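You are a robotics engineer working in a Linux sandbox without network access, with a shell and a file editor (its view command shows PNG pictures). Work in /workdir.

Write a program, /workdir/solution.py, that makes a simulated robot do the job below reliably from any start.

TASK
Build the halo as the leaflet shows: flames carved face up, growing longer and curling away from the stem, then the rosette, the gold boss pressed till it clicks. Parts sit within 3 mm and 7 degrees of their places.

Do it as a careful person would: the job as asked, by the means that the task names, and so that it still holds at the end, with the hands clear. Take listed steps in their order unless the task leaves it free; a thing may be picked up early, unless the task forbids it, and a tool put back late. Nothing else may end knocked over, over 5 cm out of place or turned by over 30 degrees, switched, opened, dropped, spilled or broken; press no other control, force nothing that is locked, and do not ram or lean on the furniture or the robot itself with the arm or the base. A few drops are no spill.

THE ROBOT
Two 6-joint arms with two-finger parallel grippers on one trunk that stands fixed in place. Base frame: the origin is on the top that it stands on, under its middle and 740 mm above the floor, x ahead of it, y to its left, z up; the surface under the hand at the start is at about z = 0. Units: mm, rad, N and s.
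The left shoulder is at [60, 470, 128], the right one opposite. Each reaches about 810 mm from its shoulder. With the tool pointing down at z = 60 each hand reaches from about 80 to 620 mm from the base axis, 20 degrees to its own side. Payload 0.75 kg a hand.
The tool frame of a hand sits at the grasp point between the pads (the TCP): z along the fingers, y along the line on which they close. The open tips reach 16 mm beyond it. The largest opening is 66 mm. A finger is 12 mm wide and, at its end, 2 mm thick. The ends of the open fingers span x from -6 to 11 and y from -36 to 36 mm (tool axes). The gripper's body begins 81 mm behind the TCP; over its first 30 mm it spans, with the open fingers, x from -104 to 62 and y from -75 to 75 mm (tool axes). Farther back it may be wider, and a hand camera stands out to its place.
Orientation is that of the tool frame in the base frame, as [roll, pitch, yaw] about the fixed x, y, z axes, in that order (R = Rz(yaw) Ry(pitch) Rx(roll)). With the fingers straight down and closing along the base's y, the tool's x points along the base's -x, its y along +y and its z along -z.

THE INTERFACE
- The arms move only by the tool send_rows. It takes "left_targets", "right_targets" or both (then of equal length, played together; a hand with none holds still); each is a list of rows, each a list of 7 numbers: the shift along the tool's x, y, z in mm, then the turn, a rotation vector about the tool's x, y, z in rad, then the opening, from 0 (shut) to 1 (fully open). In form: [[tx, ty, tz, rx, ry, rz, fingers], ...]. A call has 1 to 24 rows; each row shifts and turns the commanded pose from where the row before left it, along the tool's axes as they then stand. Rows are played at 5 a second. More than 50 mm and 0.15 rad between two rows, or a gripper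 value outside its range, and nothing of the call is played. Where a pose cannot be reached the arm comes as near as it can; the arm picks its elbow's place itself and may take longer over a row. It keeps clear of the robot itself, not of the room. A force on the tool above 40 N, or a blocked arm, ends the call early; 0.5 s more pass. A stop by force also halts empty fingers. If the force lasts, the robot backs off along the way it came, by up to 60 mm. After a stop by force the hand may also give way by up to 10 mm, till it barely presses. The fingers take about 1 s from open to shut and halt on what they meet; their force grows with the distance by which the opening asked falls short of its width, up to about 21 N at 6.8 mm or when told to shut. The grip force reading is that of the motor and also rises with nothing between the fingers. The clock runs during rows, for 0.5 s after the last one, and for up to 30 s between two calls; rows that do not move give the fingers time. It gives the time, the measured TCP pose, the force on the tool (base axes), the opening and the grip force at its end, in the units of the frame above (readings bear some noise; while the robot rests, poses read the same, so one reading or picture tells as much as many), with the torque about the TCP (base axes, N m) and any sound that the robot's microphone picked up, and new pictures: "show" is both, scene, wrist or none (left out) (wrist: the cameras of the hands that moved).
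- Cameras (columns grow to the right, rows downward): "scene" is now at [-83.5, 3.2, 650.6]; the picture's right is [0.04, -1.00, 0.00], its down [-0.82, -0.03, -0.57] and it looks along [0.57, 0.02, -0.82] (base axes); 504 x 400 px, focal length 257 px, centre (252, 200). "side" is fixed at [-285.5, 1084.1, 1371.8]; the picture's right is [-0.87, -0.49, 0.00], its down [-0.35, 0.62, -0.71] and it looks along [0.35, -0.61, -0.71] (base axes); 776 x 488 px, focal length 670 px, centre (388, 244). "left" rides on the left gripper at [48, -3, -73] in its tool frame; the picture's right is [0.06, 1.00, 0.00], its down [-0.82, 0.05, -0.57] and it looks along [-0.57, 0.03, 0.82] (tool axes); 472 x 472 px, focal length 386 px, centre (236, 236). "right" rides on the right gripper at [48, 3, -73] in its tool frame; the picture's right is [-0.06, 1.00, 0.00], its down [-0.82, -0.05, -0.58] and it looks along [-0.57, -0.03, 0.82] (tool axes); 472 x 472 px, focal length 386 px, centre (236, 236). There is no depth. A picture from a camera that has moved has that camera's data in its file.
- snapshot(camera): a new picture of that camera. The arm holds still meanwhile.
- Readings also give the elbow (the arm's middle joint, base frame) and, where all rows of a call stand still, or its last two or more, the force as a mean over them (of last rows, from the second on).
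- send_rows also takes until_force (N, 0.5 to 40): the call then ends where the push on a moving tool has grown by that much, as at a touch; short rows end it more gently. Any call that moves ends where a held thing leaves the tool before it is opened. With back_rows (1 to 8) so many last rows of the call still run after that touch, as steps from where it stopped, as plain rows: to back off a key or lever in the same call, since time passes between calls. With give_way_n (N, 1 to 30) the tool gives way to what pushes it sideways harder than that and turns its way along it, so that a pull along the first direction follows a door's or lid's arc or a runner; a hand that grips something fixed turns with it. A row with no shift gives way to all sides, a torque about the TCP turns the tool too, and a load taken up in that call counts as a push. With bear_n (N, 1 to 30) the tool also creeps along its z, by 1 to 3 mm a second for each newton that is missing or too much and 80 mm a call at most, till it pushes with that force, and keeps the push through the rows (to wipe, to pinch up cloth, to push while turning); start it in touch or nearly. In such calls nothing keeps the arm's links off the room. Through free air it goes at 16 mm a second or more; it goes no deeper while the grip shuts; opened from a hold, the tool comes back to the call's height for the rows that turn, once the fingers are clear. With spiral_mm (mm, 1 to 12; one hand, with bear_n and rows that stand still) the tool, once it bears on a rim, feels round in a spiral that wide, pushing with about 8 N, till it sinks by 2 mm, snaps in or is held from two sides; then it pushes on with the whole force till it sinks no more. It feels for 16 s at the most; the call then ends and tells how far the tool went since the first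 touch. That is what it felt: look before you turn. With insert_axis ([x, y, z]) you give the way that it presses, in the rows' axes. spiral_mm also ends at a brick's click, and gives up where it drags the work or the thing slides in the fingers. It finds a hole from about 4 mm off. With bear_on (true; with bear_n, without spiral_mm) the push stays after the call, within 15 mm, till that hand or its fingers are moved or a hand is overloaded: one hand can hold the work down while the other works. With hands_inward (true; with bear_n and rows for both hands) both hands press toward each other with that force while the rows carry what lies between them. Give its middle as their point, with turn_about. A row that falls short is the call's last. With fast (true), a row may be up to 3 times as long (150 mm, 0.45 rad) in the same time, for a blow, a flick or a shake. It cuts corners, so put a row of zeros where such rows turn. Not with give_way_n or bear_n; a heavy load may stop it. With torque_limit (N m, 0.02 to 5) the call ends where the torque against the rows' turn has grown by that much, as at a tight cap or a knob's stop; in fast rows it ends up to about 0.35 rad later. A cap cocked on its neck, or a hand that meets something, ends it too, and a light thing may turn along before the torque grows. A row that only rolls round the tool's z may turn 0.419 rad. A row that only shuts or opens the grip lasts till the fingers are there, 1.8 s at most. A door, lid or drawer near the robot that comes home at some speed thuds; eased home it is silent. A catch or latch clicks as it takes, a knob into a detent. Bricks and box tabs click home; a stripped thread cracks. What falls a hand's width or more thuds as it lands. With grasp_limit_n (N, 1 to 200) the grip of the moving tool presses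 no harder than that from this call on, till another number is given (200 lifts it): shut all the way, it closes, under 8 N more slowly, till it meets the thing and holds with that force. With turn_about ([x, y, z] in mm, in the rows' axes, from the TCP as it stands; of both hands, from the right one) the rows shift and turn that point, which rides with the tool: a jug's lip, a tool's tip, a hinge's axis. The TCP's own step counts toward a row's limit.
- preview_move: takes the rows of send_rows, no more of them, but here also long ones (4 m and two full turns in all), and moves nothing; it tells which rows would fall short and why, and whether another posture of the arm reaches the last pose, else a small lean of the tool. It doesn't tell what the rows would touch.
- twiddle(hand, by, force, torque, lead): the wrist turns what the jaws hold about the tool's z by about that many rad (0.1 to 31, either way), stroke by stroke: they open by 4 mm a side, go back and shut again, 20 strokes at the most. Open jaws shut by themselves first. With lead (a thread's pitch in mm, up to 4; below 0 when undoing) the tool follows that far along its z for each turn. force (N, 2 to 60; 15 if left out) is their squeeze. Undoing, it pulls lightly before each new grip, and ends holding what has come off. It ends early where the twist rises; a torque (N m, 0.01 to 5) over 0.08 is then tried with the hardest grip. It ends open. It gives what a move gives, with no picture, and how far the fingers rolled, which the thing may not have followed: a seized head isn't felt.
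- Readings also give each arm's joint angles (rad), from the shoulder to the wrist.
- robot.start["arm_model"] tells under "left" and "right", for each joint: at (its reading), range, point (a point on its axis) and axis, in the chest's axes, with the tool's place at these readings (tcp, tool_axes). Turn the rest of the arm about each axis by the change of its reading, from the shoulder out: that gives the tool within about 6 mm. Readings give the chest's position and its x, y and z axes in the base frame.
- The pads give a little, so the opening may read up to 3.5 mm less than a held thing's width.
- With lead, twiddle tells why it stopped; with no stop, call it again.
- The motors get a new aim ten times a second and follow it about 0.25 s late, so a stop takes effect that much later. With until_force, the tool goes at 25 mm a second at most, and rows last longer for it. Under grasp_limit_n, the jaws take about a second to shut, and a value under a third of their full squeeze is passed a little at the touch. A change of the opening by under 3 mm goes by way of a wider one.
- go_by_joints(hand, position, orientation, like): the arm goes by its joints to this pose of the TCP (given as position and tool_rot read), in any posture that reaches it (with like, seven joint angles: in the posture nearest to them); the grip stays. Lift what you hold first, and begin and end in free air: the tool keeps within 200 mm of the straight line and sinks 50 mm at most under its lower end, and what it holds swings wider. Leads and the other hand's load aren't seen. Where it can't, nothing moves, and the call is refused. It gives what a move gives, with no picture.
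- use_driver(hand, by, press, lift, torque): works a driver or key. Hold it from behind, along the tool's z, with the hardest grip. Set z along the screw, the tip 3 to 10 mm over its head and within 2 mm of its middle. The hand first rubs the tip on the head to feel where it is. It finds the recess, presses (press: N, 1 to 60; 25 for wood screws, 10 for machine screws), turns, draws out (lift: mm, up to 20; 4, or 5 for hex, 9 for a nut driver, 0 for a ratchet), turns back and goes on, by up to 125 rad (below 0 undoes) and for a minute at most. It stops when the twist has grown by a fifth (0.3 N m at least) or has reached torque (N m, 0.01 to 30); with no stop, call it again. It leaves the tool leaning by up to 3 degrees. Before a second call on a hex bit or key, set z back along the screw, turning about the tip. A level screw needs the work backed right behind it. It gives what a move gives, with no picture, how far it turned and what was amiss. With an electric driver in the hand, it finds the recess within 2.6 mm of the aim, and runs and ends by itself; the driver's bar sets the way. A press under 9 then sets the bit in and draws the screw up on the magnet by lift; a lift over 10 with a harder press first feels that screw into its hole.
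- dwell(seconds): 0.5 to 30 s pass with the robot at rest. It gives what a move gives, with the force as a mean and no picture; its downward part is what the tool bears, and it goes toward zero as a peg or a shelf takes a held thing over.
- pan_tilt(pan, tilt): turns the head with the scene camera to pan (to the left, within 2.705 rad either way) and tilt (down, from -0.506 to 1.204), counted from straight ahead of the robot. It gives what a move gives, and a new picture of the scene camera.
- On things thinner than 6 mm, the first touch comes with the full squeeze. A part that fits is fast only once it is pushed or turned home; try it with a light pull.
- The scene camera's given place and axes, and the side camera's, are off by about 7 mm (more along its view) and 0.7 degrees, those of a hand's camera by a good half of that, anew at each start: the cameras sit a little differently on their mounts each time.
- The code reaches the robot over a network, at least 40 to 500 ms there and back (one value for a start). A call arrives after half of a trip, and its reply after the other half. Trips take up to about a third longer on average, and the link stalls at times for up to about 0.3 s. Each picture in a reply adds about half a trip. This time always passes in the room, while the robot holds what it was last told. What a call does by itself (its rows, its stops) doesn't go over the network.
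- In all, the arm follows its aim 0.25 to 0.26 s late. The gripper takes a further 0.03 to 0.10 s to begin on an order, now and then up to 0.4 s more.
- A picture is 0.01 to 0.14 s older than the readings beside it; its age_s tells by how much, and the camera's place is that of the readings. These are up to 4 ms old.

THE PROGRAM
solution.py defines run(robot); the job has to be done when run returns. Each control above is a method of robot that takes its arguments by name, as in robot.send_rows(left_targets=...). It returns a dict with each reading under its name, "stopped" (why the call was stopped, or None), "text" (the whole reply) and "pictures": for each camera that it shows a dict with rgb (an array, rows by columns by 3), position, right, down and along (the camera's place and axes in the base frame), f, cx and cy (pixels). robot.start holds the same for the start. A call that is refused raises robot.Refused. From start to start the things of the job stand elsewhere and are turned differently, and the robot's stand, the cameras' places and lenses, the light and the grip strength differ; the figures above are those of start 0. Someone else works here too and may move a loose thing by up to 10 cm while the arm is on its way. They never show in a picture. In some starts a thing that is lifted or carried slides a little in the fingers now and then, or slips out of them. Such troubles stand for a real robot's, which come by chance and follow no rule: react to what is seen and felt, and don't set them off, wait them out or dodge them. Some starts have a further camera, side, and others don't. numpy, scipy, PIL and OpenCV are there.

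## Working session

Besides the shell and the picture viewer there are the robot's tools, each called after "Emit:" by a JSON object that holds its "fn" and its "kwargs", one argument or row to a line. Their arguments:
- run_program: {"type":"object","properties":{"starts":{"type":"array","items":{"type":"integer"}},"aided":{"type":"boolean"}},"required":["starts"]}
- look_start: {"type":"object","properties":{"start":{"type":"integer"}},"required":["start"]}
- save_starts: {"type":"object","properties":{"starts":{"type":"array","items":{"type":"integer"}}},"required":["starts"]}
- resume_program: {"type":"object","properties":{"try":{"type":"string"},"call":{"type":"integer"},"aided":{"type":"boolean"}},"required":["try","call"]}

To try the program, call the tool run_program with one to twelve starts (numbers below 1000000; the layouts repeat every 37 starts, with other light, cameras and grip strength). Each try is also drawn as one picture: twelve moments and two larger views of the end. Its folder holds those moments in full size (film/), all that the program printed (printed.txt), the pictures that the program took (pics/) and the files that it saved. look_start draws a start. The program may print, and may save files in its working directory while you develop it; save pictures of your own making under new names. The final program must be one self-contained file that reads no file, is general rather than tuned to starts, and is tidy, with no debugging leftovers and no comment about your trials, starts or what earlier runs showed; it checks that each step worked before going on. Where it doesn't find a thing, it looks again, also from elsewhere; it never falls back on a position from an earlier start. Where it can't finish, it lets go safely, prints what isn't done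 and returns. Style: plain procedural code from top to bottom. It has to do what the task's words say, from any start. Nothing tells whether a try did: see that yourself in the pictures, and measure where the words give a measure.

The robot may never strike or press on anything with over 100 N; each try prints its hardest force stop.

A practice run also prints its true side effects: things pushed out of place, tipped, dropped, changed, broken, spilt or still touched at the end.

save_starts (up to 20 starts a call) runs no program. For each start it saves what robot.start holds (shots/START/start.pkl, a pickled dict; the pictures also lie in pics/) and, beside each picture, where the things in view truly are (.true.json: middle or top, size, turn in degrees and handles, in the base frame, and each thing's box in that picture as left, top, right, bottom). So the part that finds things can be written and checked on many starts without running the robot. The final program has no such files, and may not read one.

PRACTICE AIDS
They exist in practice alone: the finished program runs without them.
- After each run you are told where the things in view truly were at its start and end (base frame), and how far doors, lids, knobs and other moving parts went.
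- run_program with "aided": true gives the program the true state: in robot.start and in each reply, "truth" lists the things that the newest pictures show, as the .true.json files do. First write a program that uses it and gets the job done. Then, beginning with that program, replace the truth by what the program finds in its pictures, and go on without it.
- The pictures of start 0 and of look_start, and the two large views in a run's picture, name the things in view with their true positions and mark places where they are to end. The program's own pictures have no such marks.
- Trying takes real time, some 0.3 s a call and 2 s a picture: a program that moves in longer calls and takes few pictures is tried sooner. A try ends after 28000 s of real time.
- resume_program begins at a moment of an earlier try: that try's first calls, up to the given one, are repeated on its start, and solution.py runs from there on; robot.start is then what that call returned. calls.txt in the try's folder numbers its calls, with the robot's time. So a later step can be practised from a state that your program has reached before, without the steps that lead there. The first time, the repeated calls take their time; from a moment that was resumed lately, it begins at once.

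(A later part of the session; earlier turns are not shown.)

View /workdir/v/m0.png

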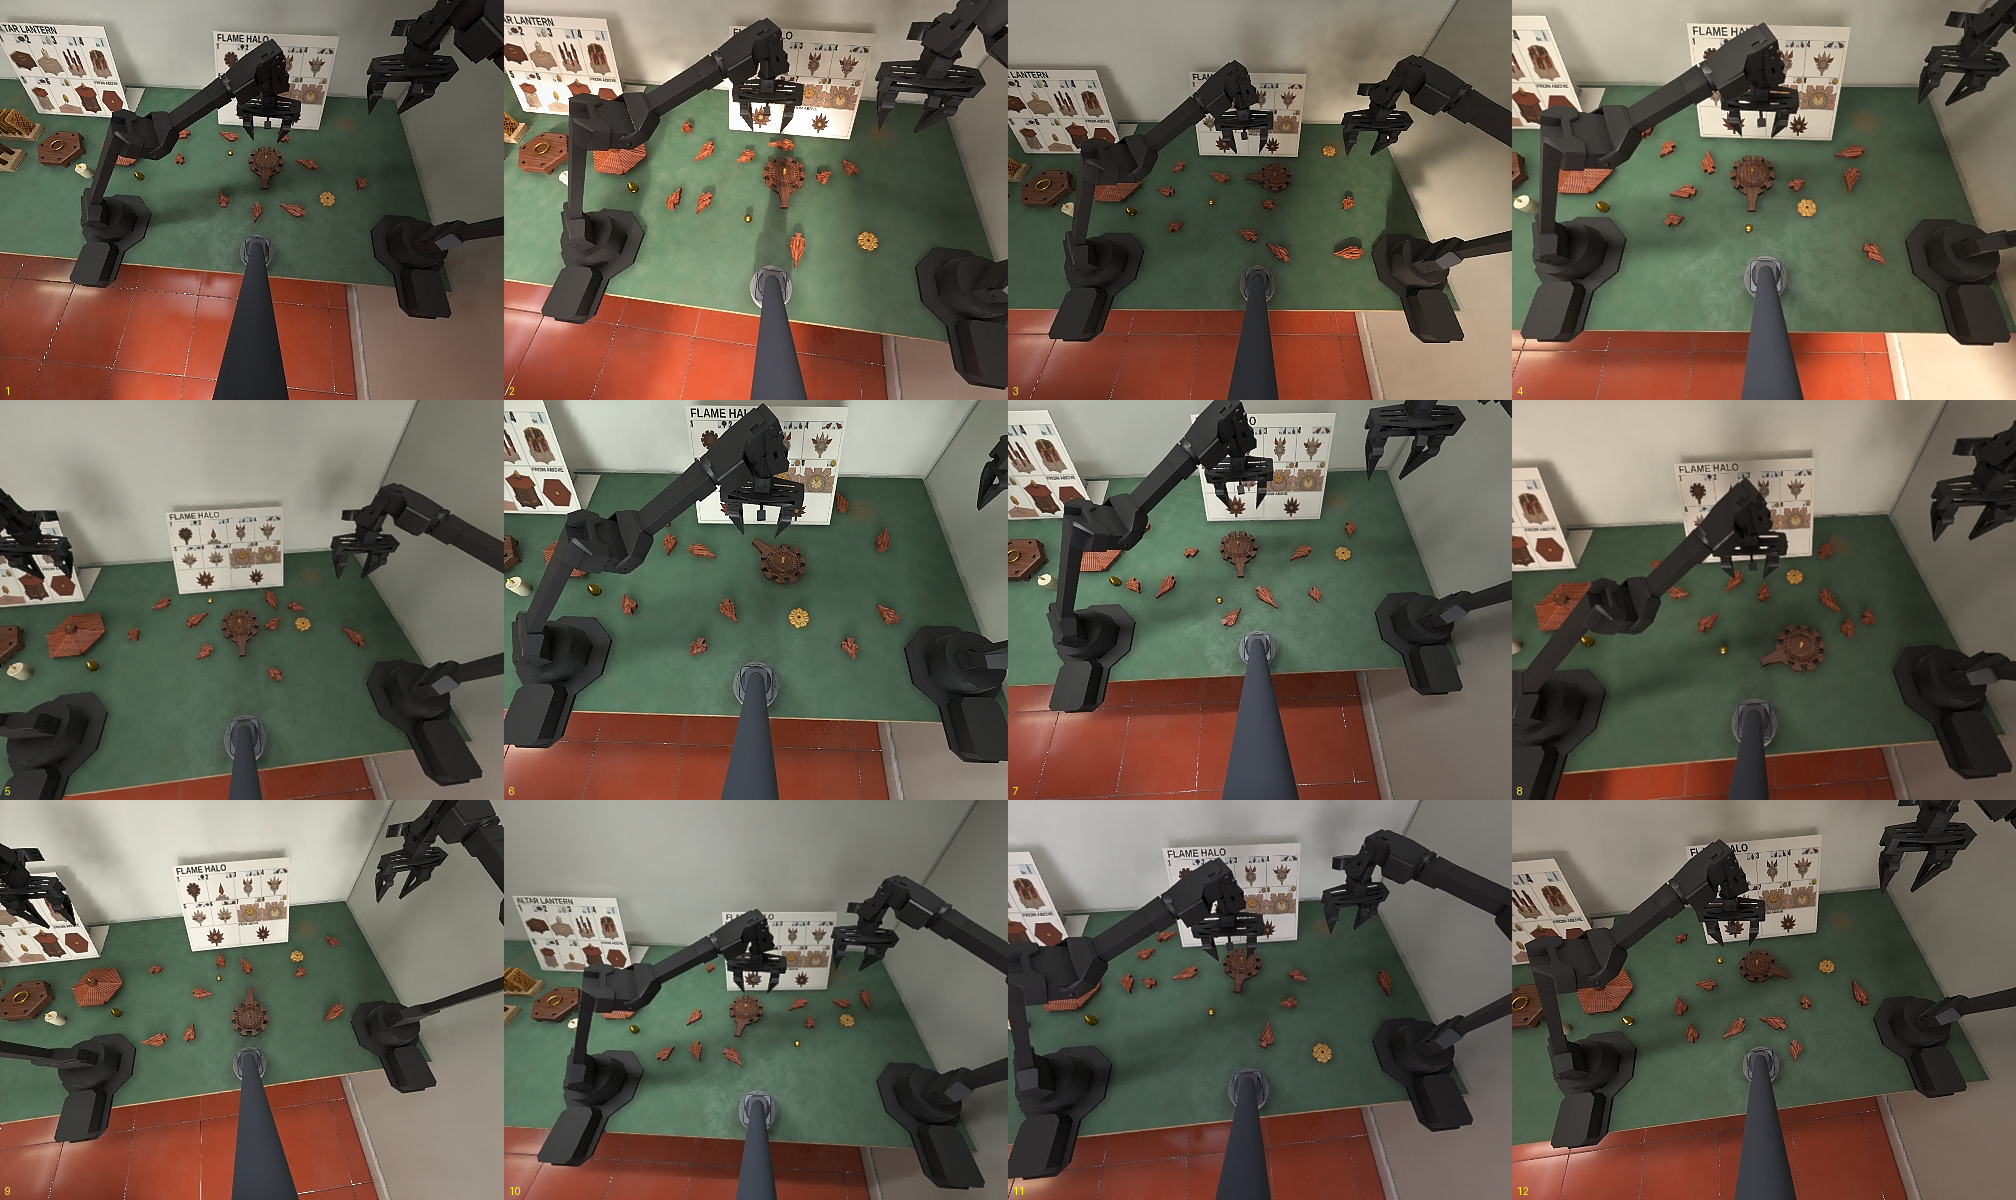

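View /workdir/v/m1.png

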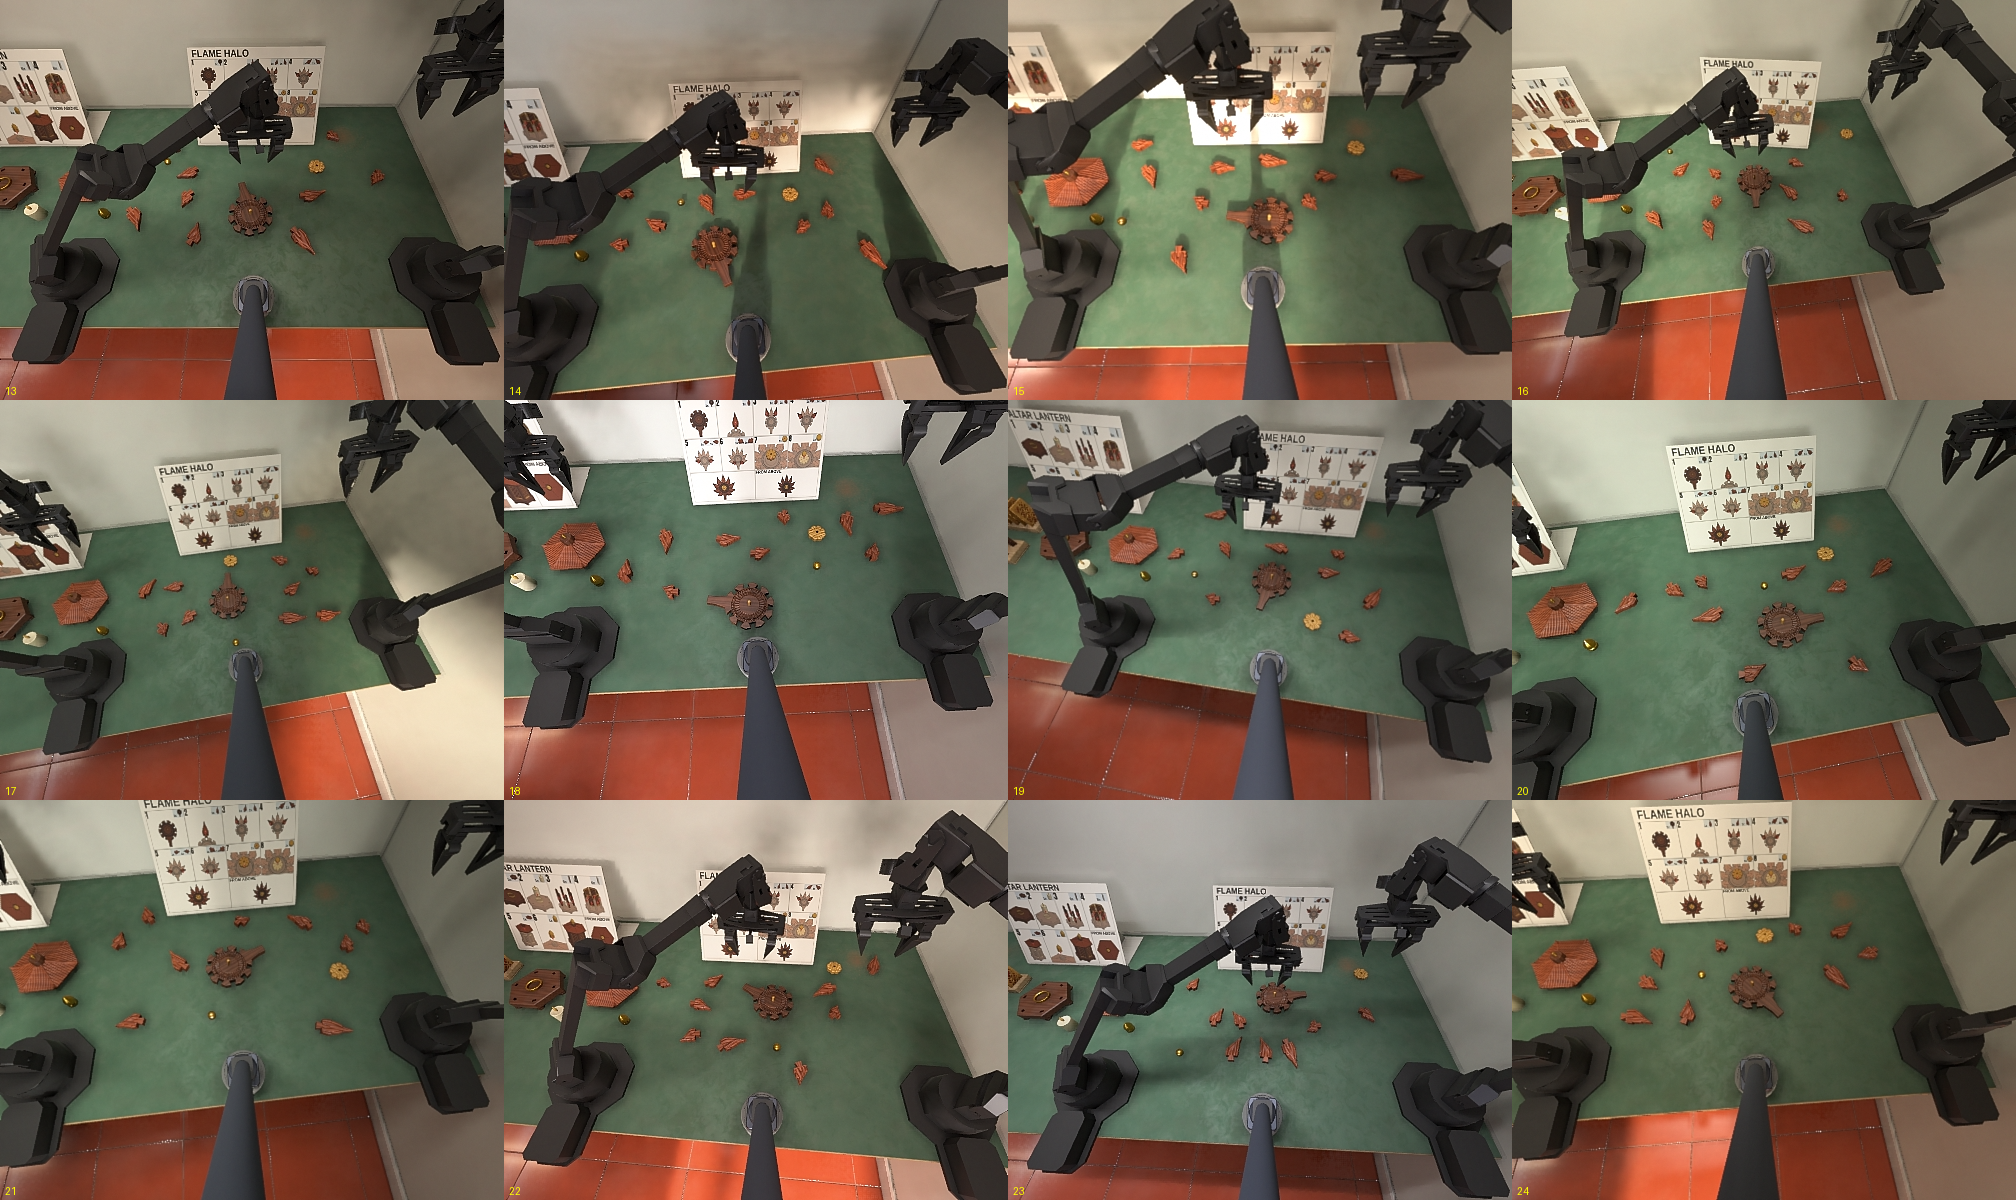

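View /workdir/v/m2.png

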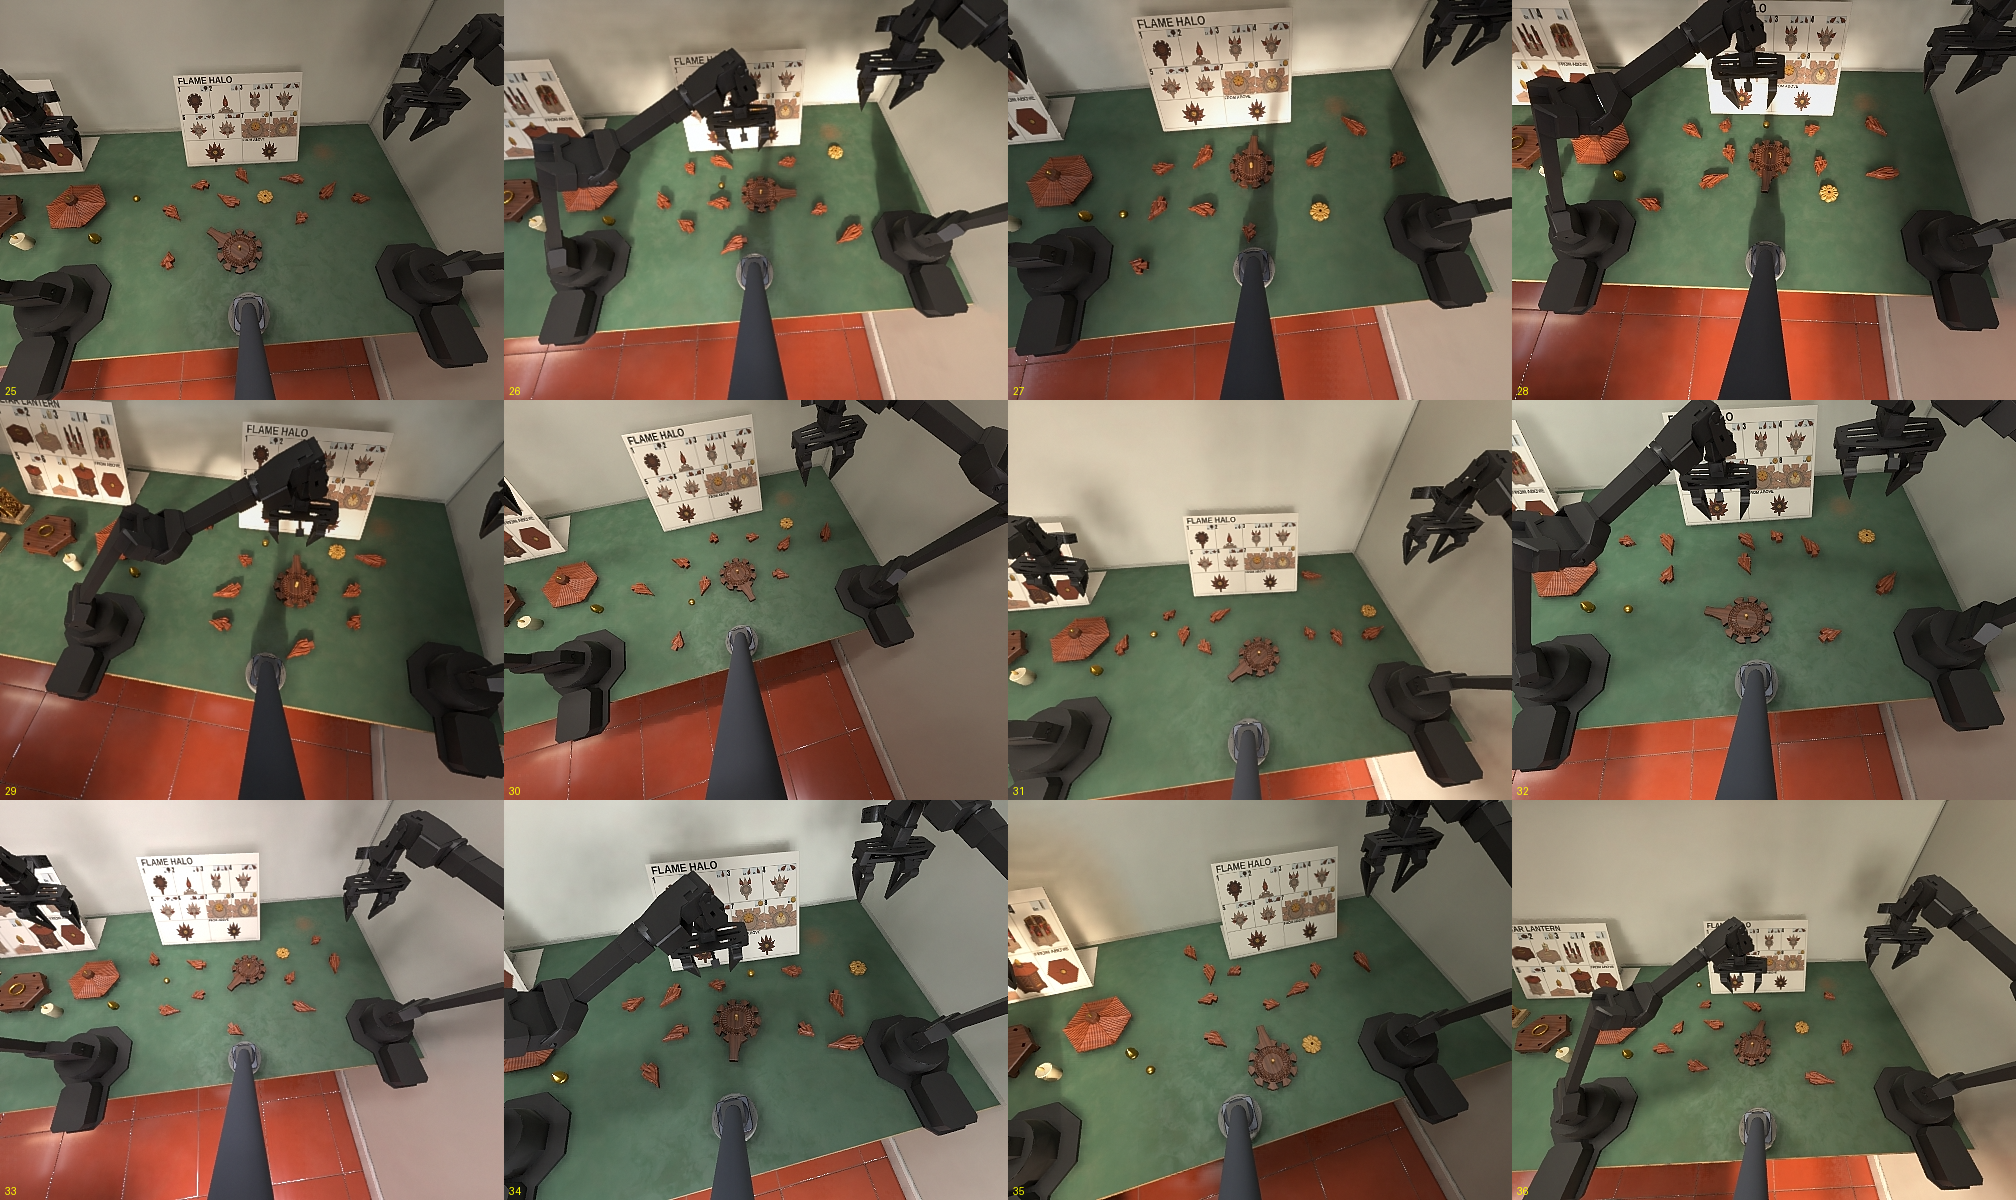

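```bash
cd /workdir; cat > solution.py <<'E'
import numpy as np, pickle
from scipy.spatial.transform import Rotation as Rot
def pose(r,h):
    return np.array(r[h+'_position'],float), Rot.from_euler('xyz',r[h+'_tool_rot']).as_matrix()
def down(yaw,tilt=0):
    return Rot.from_euler('z',yaw).as_matrix()@np.diag([-1.,1,-1])@Rot.from_euler('y',tilt).as_matrix()
def run(robot):
    last=robot.start
    cmd={h:pose(last,h) for h in('left','right')}
    log=[]
    def go(h,p,R,g=1,show='none'):
        p0,R0=cmd[h]; p=np.array(p,float)
        rv=Rot.from_matrix(R0.T@R).as_rotvec()
        n=int(max(1,np.ceil(np.linalg.norm(p-p0)/35),np.ceil(np.linalg.norm(rv)/0.14)))
        rows=[];Rc=R0
        for i in range(n):
            rows.append(list(Rc.T@(p-p0)/n)+list(rv/n)+[g]); Rc=Rc@Rot.from_rotvec(rv/n).as_matrix()
        rows+= [[0]*6+[g]]*2
        while rows:
            r=robot.send_rows(**{h+'_targets':rows[:24]},show=show if len(rows)<=24 else 'none'); rows=rows[24:]
        cmd[h]=(p,R)
        pm,Rm=pose(r,h)
        print(h,p.round(1),'err',(pm-p).round(1),np.degrees(Rot.from_matrix(Rm@R.T).as_rotvec()).round(2),r[h+'_wrist_force'],r['stopped'],r['time'])
        log.append(r)
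        return r
    T={t['name']:t for t in last['truth']} if isinstance(last['truth'],list) else last['truth']
    print(last['truth'])
    def look(h,c,yaw,d,tilt):
        R=down(yaw,tilt)
        along=R@np.array([-0.57,0,0.82]); cam=np.array(c,float)-along*d
        p=cam-R@np.array([48,0,-73.])
        return go(h,p,R,show='wrist')
    r=look('right',[400,-36,16],0.6,260,0.6)
    print(r['text'])
    look('right',[400,-36,16],0.6,170,0.6)
    look('right',[400,-36,16],0.6,200,0.0)
    look('right',[400,-36,16],1.5,170,0.0)
    look('right',[400,-36,16],1.5,260,0.0)
    R=down(0.3,-0.45)
    look('right',[600,-40,100],0.3,280,-0.45)
    look('right',[600,-80,130],0.3,200,-0.45)
    look('right',[600,60,130],0.3,200,-0.45)
    look('right',[232,-43,10],0.8,260,0.0)
    look('right',[232,-43,10],0.8,150,0.0)
    look('right',[232,-43,10],0.8,150,0.6)
    look('right',[186,-173,10],0.8,150,0.6)
    look('right',[186,-173,10],0.8,150,0.0)
    look('right',[346,-247,10],0.4,150,0.6)
    look('right',[357,-359,10],0.4,150,0.6)
    look('right',[543,-360,10],0.4,150,0.3)
    look('right',[450,-400,10],0.,350,0.)
    look('left',[439,322,10],-0.4,150,0.0)
    look('left',[413,258,10],-0.4,150,0.6)
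    look('left',[385,131,10],-0.4,150,0.6)
    look('left',[228,92,10],-0.8,150,0.6)
    look('left',[147,108,10],-1.2,150,0.6)
    look('left',[210,351,10],-0.8,150,0.0)
    pickle.dump(log,open('log.pkl','wb'))
E
```

```text
(no output)
```

Emit:
{"fn": "run_program", "kwargs": {
  "starts": [0],
  "aided": true
}}

```text
start 0: the program ran to its end; ended at 48 s after 23 calls; force stops 0; side effects: none; picture: runs/003_start0/film.png
truly, at the start (base frame, mm): halo disc middle [376.0, -36.0, 19.0], turned -89.0 degrees; crown flame middle [186.0, -173.0, 8.0], turned -125.0 degrees; left long flame middle [385.0, 131.0, 8.0], turned 155.0 degrees; right long flame middle [543.0, -360.0, 8.0], turned -121.0 degrees; left medium flame middle [147.0, 108.0, 8.0], turned 78.0 degrees; right medium flame middle [210.0, 351.0, 8.0], turned -70.0 degrees; left short flame middle [346.0, -247.0, 8.0], turned 21.0 degrees; right short flame middle [413.0, 258.0, 8.0], turned 99.0 degrees; left tiny flame middle [228.0, 92.0, 8.0], turned -72.0 degrees; right tiny flame middle [357.0, -359.0, 8.0], turned 19.0 degrees; lotus rosette middle [232.0, -43.0, 7.0], turned 48.0 degrees; gold boss middle [439.0, 322.0, 9.0], turned -112.0 degrees; lantern roof middle [365.0, 545.0, 32.0], turned -90.0 degrees; bud finial middle [240.0, 450.0, 21.0], turned -90.0 degrees; battery candle middle [240.0, 650.0, 31.0], turned -90.0 degrees; lantern base middle [335.0, 790.0, 20.0], turned -90.0 degrees
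truly, at the end (base frame, mm): halo disc middle [376.0, -36.0, 19.0], turned -89.0 degrees; crown flame middle [186.0, -173.0, 8.0], turned -125.0 degrees; left long flame middle [361.0, 202.0, 8.0], turned 162.0 degrees; right long flame middle [543.0, -360.0, 8.0], turned -121.0 degrees; left medium flame middle [147.0, 108.0, 8.0], turned 78.0 degrees; right medium flame middle [210.0, 351.0, 8.0], turned -70.0 degrees; left short flame middle [346.0, -247.0, 8.0], turned 21.0 degrees; right short flame middle [413.0, 258.0, 8.0], turned 99.0 degrees; left tiny flame middle [228.0, 92.0, 8.0], turned -72.0 degrees; right tiny flame middle [357.0, -359.0, 8.0], turned 19.0 degrees; lotus rosette middle [232.0, -43.0, 7.0], turned 48.0 degrees; gold boss middle [439.0, 322.0, 9.0], turned -112.0 degrees; bud finial middle [240.0, 450.0, 21.0], turned -90.0 degrees; lantern roof middle [365.0, 545.0, 32.0], turned -90.0 degrees; battery candle middle [240.0, 650.0, 31.0], turned -90.0 degrees; lantern base middle [335.0, 790.0, 20.0], turned -90.0 degrees
s the arm can: row 9 (row 9: joint 5 at its end (1 is at the shoulder); short by 19.0 mm and 0.035 rad)
right joints allow a turn about the tool's z of: [2.618, -3.316]
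chest position: [-0.2, 0.1, 128.1]
chest axes: [[1.0, 0.0, 0.0], [0.0, 1.0, 0.0], [0.0, 0.0, 1.0]]
head pan, tilt: [0.042, 0.963]
right [397.6 -37.6  98.4] err [  -5.3 -111.4   18.4] [  2.86 -10.27  -9.86] [2.7, 2.4, 3.9] None 4.0
right [345.5 -73.3 107. ] err [  -9.8 -104.8   -1.5] [ 1.89 -9.54 -9.82] [9.4, 9.0, 0.6] None 6.0
right [396.5 -84.8  82.4] err [ -12.6 -113.8   11.9] [ 2.25 -9.54 -9.52] [-7.5, -5.5, -1.1] None 8.3
right [ 392.9 -135.9  156.2] err [ -28.7 -110.     4.3] [ 2.56 -9.71 -9.66] [9.1, 6.7, 0.9] None 9.9
right [438.9 -89.8 192.5] err [ -33.8 -124.5   16.7] [ 2.61 -9.59 -9.66] [-5.6, -6.6, -4.1] None 12.9
right [ 505.4 -109.3  183.2] err [ -37.3 -136.8   27.6] [ 2.43 -9.34 -9.95] [-8.6, -5.6, -3.3] None 14.3
right [505.4  30.7 183.2] err [ -14. -136.   37.] [ 2.5  -9.61 -9.35] [-9.1, -10.9, -4.4] None 16.1
right [ 162.2 -114.9  150.2] err [-18.  -71.1 -32. ] [  2.47 -10.71  -9.77] [2.0, 9.1, -0.5] None 19.3
right [205.9 -69.9  60. ] err [  3.1 -82.4 -18.5] [  2.24 -10.29  -9.92] [-3.2, -7.6, 1.6] None 21.1
right [230.1 -44.9  72.4] err [  4.1 -85.2 -13.4] [  2.51 -10.5   -9.6 ] [-6.2, -9.7, -0.8] None 23.0
right [ 184.1 -174.9   72.4] err [-13.8 -73.1 -31.2] [  2.02 -10.23  -9.58] [4.1, 9.0, -2.8] None 24.8
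right [ 159.9 -199.9   60. ] err [-14.6 -68.  -33.7] [  2.48 -10.31  -9.91] [2.5, 5.9, -0.5] None 26.8
right [ 343.5 -248.1   72.4] err [ -35.9 -100.6   -5. ] [  3.08 -10.04  -9.58] [-8.3, -2.4, -0.8] None 29.0
right [ 354.5 -360.1   72.4] err [-50.  -96.9 -12.4] [ 3.17 -9.46 -9.73] [9.7, 0.3, -1.7] None 30.8
right [ 523.6 -368.2   68.8] err [ -59.8 -125.8   17.1] [ 3.2  -9.58 -9.93] [-7.5, 0.5, 0.8] None 32.8
right [ 298.5 -400.   224. ] err [-82.5 -95.5 -25.4] [  3.3  -10.53  -9.6 ] [5.3, -0.8, 3.1] None 35.3
left [404.5 336.6  60. ] err [1.7 0.9 5.6] [ 0.03 -0.45  0.14] [1.6, -0.5, 4.2] None 37.7
left [410.5 259.1  72.4] err [ 1.3  1.4 -0.2] [ 0.64 -0.39 -0.31] [-12.6, 7.5, -0.5] None 39.7
left [382.5 132.1  72.4] err [ 0.2  1.2 -1.2] [ 0.88 -0.43 -0.47] [-16.3, 14.1, -2.0] None 41.5
left [226.1  93.9  72.4] err [  3.    2.2 -11.5] [ 1.75  0.1  -0.16] [8.0, -15.9, -2.3] None 43.5
left [146.  110.5  72.4] err [ 3.6  2.3 -9.5] [ 1.72 -0.46  0.08] [2.9, -11.2, -2.2] None 45.1
left [183.9 377.9  60. ] err [ 4.7  0.1 -1. ] [ 0.67 -0.36 -0.09] [5.1, -4.7, 0.6] None 47.6
```

```bash
cd /workdir; ls runs/003_start0 runs/003_start0/pics | head -80; cat runs/003_start0/calls.txt | head -5 | cut -c1-300; sed -n 2,30p runs/003_start0/printed.txt | cut -c1-400
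cat > mont.py <<'E'
import sys,glob
from PIL import Image, ImageDraw
def mont(files,out,cols=4,scale=1):
    ims=[Image.open(f).convert('RGB') for f in files]
    w=int(max(i.size[0] for i in ims)*scale);h=int(max(i.size[1] for i in ims)*scale)
    rows=(len(ims)+cols-1)//cols
    M=Image.new('RGB',(w*cols,h*rows))
    for k,(i,f) in enumerate(zip(ims,files)):
        i=i.resize((int(i.size[0]*scale),int(i.size[1]*scale)),Image.BICUBIC)
        ImageDraw.Draw(i).text((3,3),f.split('/')[-1],fill='yellow')
        M.paste(i,((k%cols)*w,(k//cols)*h))
    M.save(out)
if __name__=='__main__':
    mont(sys.argv[4:],sys.argv[1],int(sys.argv[2]),float(sys.argv[3]))
E
python3 mont.py v/a.png 4 1 $(ls runs/003_start0/pics/*.png | grep -v 000_ | head -12); python3 mont.py v/b.png 4 1 $(ls runs/003_start0/pics/*.png | grep -v 000_| tail -n +13)
```

```text
runs/003_start0:
calls.txt
film
film.png
log.pkl
pics
printed.txt
solution.py

runs/003_start0/pics:
000_left.json
000_left.png
000_right.json
000_right.png
000_scene.json
000_scene.png
000_side.json
000_side.png
001_right.json
001_right.png
002_right.json
002_right.png
003_right.json
003_right.png
005_right.json
005_right.png
006_right.json
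006_right.png
007_right.json
007_right.png
009_right.json
009_right.png
010_right.json
010_right.png
011_right.json
011_right.png
013_right.json
013_right.png
014_right.json
014_right.png
015_right.json
015_right.png
017_right.json
017_right.png
018_right.json
018_right.png
019_right.json
019_right.png
021_right.json
021_right.png
022_right.json
022_right.png
023_left.json
023_left.png
025_left.json
025_left.png
026_left.json
026_left.png
027_left.json
027_left.png
029_left.json
029_left.png
030_left.json
030_left.png
1 2.4 s send_rows
2 4.0 s send_rows
3 6.0 s send_rows
4 8.3 s send_rows
5 9.9 s send_rows
right [397.1 -38.  188.3] err [ -19.6 -115.    13.2] [  2.41 -10.19  -9.72] [-13.9, -13.0, -6.9] None 2.4
time: 2.4
left_position: [395.7, 470.7, 235.3]
left_tool_rot: [-3.14, -0.014, 3.142]
left_wrist_force: [-0.5, -0.7, 1.1]
left_torque: [-0.03, 0.12, -0.01]
left_opening: 66.1
left_grip_force: 0.1
left_joint angles: [-0.002, -0.068, 0.0, 1.628, 0.002, 1.599, -0.003]
left_elbow: [97.6, 471.1, 428.9]
right_position: [377.5, -153.0, 201.5]
right_tool_rot: [-3.086, -0.424, -2.739]
right_wrist_force: [-13.9, -13.0, -6.9]
right_torque: [0.13, -0.23, -0.04]
right_opening: 66.1
right_grip_force: 0.1
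right_joint angles: [0.745, 0.682, 0.0, 0.686, 0.106, 2.19, 0.374]
right_elbow: [230.4, -308.4, 322.8]
right hand out of reach, approached as far as the arm can: row 9 (row 9: joint 5 at its end (1 is at the shoulder); short by 19.0 mm and 0.035 rad)
right joints allow a turn about the tool's z of: [2.618, -3.316]
chest position: [-0.2, 0.1, 128.1]
chest axes: [[1.0, 0.0, 0.0], [0.0, 1.0, 0.0], [0.0, 0.0, 1.0]]
head pan, tilt: [0.042, 0.963]
right [397.6 -37.6  98.4] err [  -5.3 -111.4   18.4] [  2.86 -10.27  -9.86] [2.7, 2.4, 3.9] None 4.0
right [345.5 -73.3 107. ] err [  -9.8 -104.8   -1.5] [ 1.89 -9.54 -9.82] [9.4, 9.0, 0.6] None 6.0
right [396.5 -84.8  82.4] err [ -12.6 -113.8   11.9] [ 2.25 -9.54 -9.52] [-7.5, -5.5, -1.1] None 8.3
right [ 392.9 -135.9  156.2] err [ -28.7 -110.     4.3] [ 2.56 -9.71 -9.66] [9.1, 6.7, 0.9] None 9.9
right [438.9 -89.8 192.5] err [ -33.8 -124.5   16.7] [ 2.61 -9.59 -9.66] [-5.6, -6.6, -4.1] None 12.9
right [ 505.4 -109.3  183.2] err [ -37.3 -136.8   27.6] [ 2.43 -9.34 -9.95] [-8.6, -5.6, -3.3] None 14.3
```

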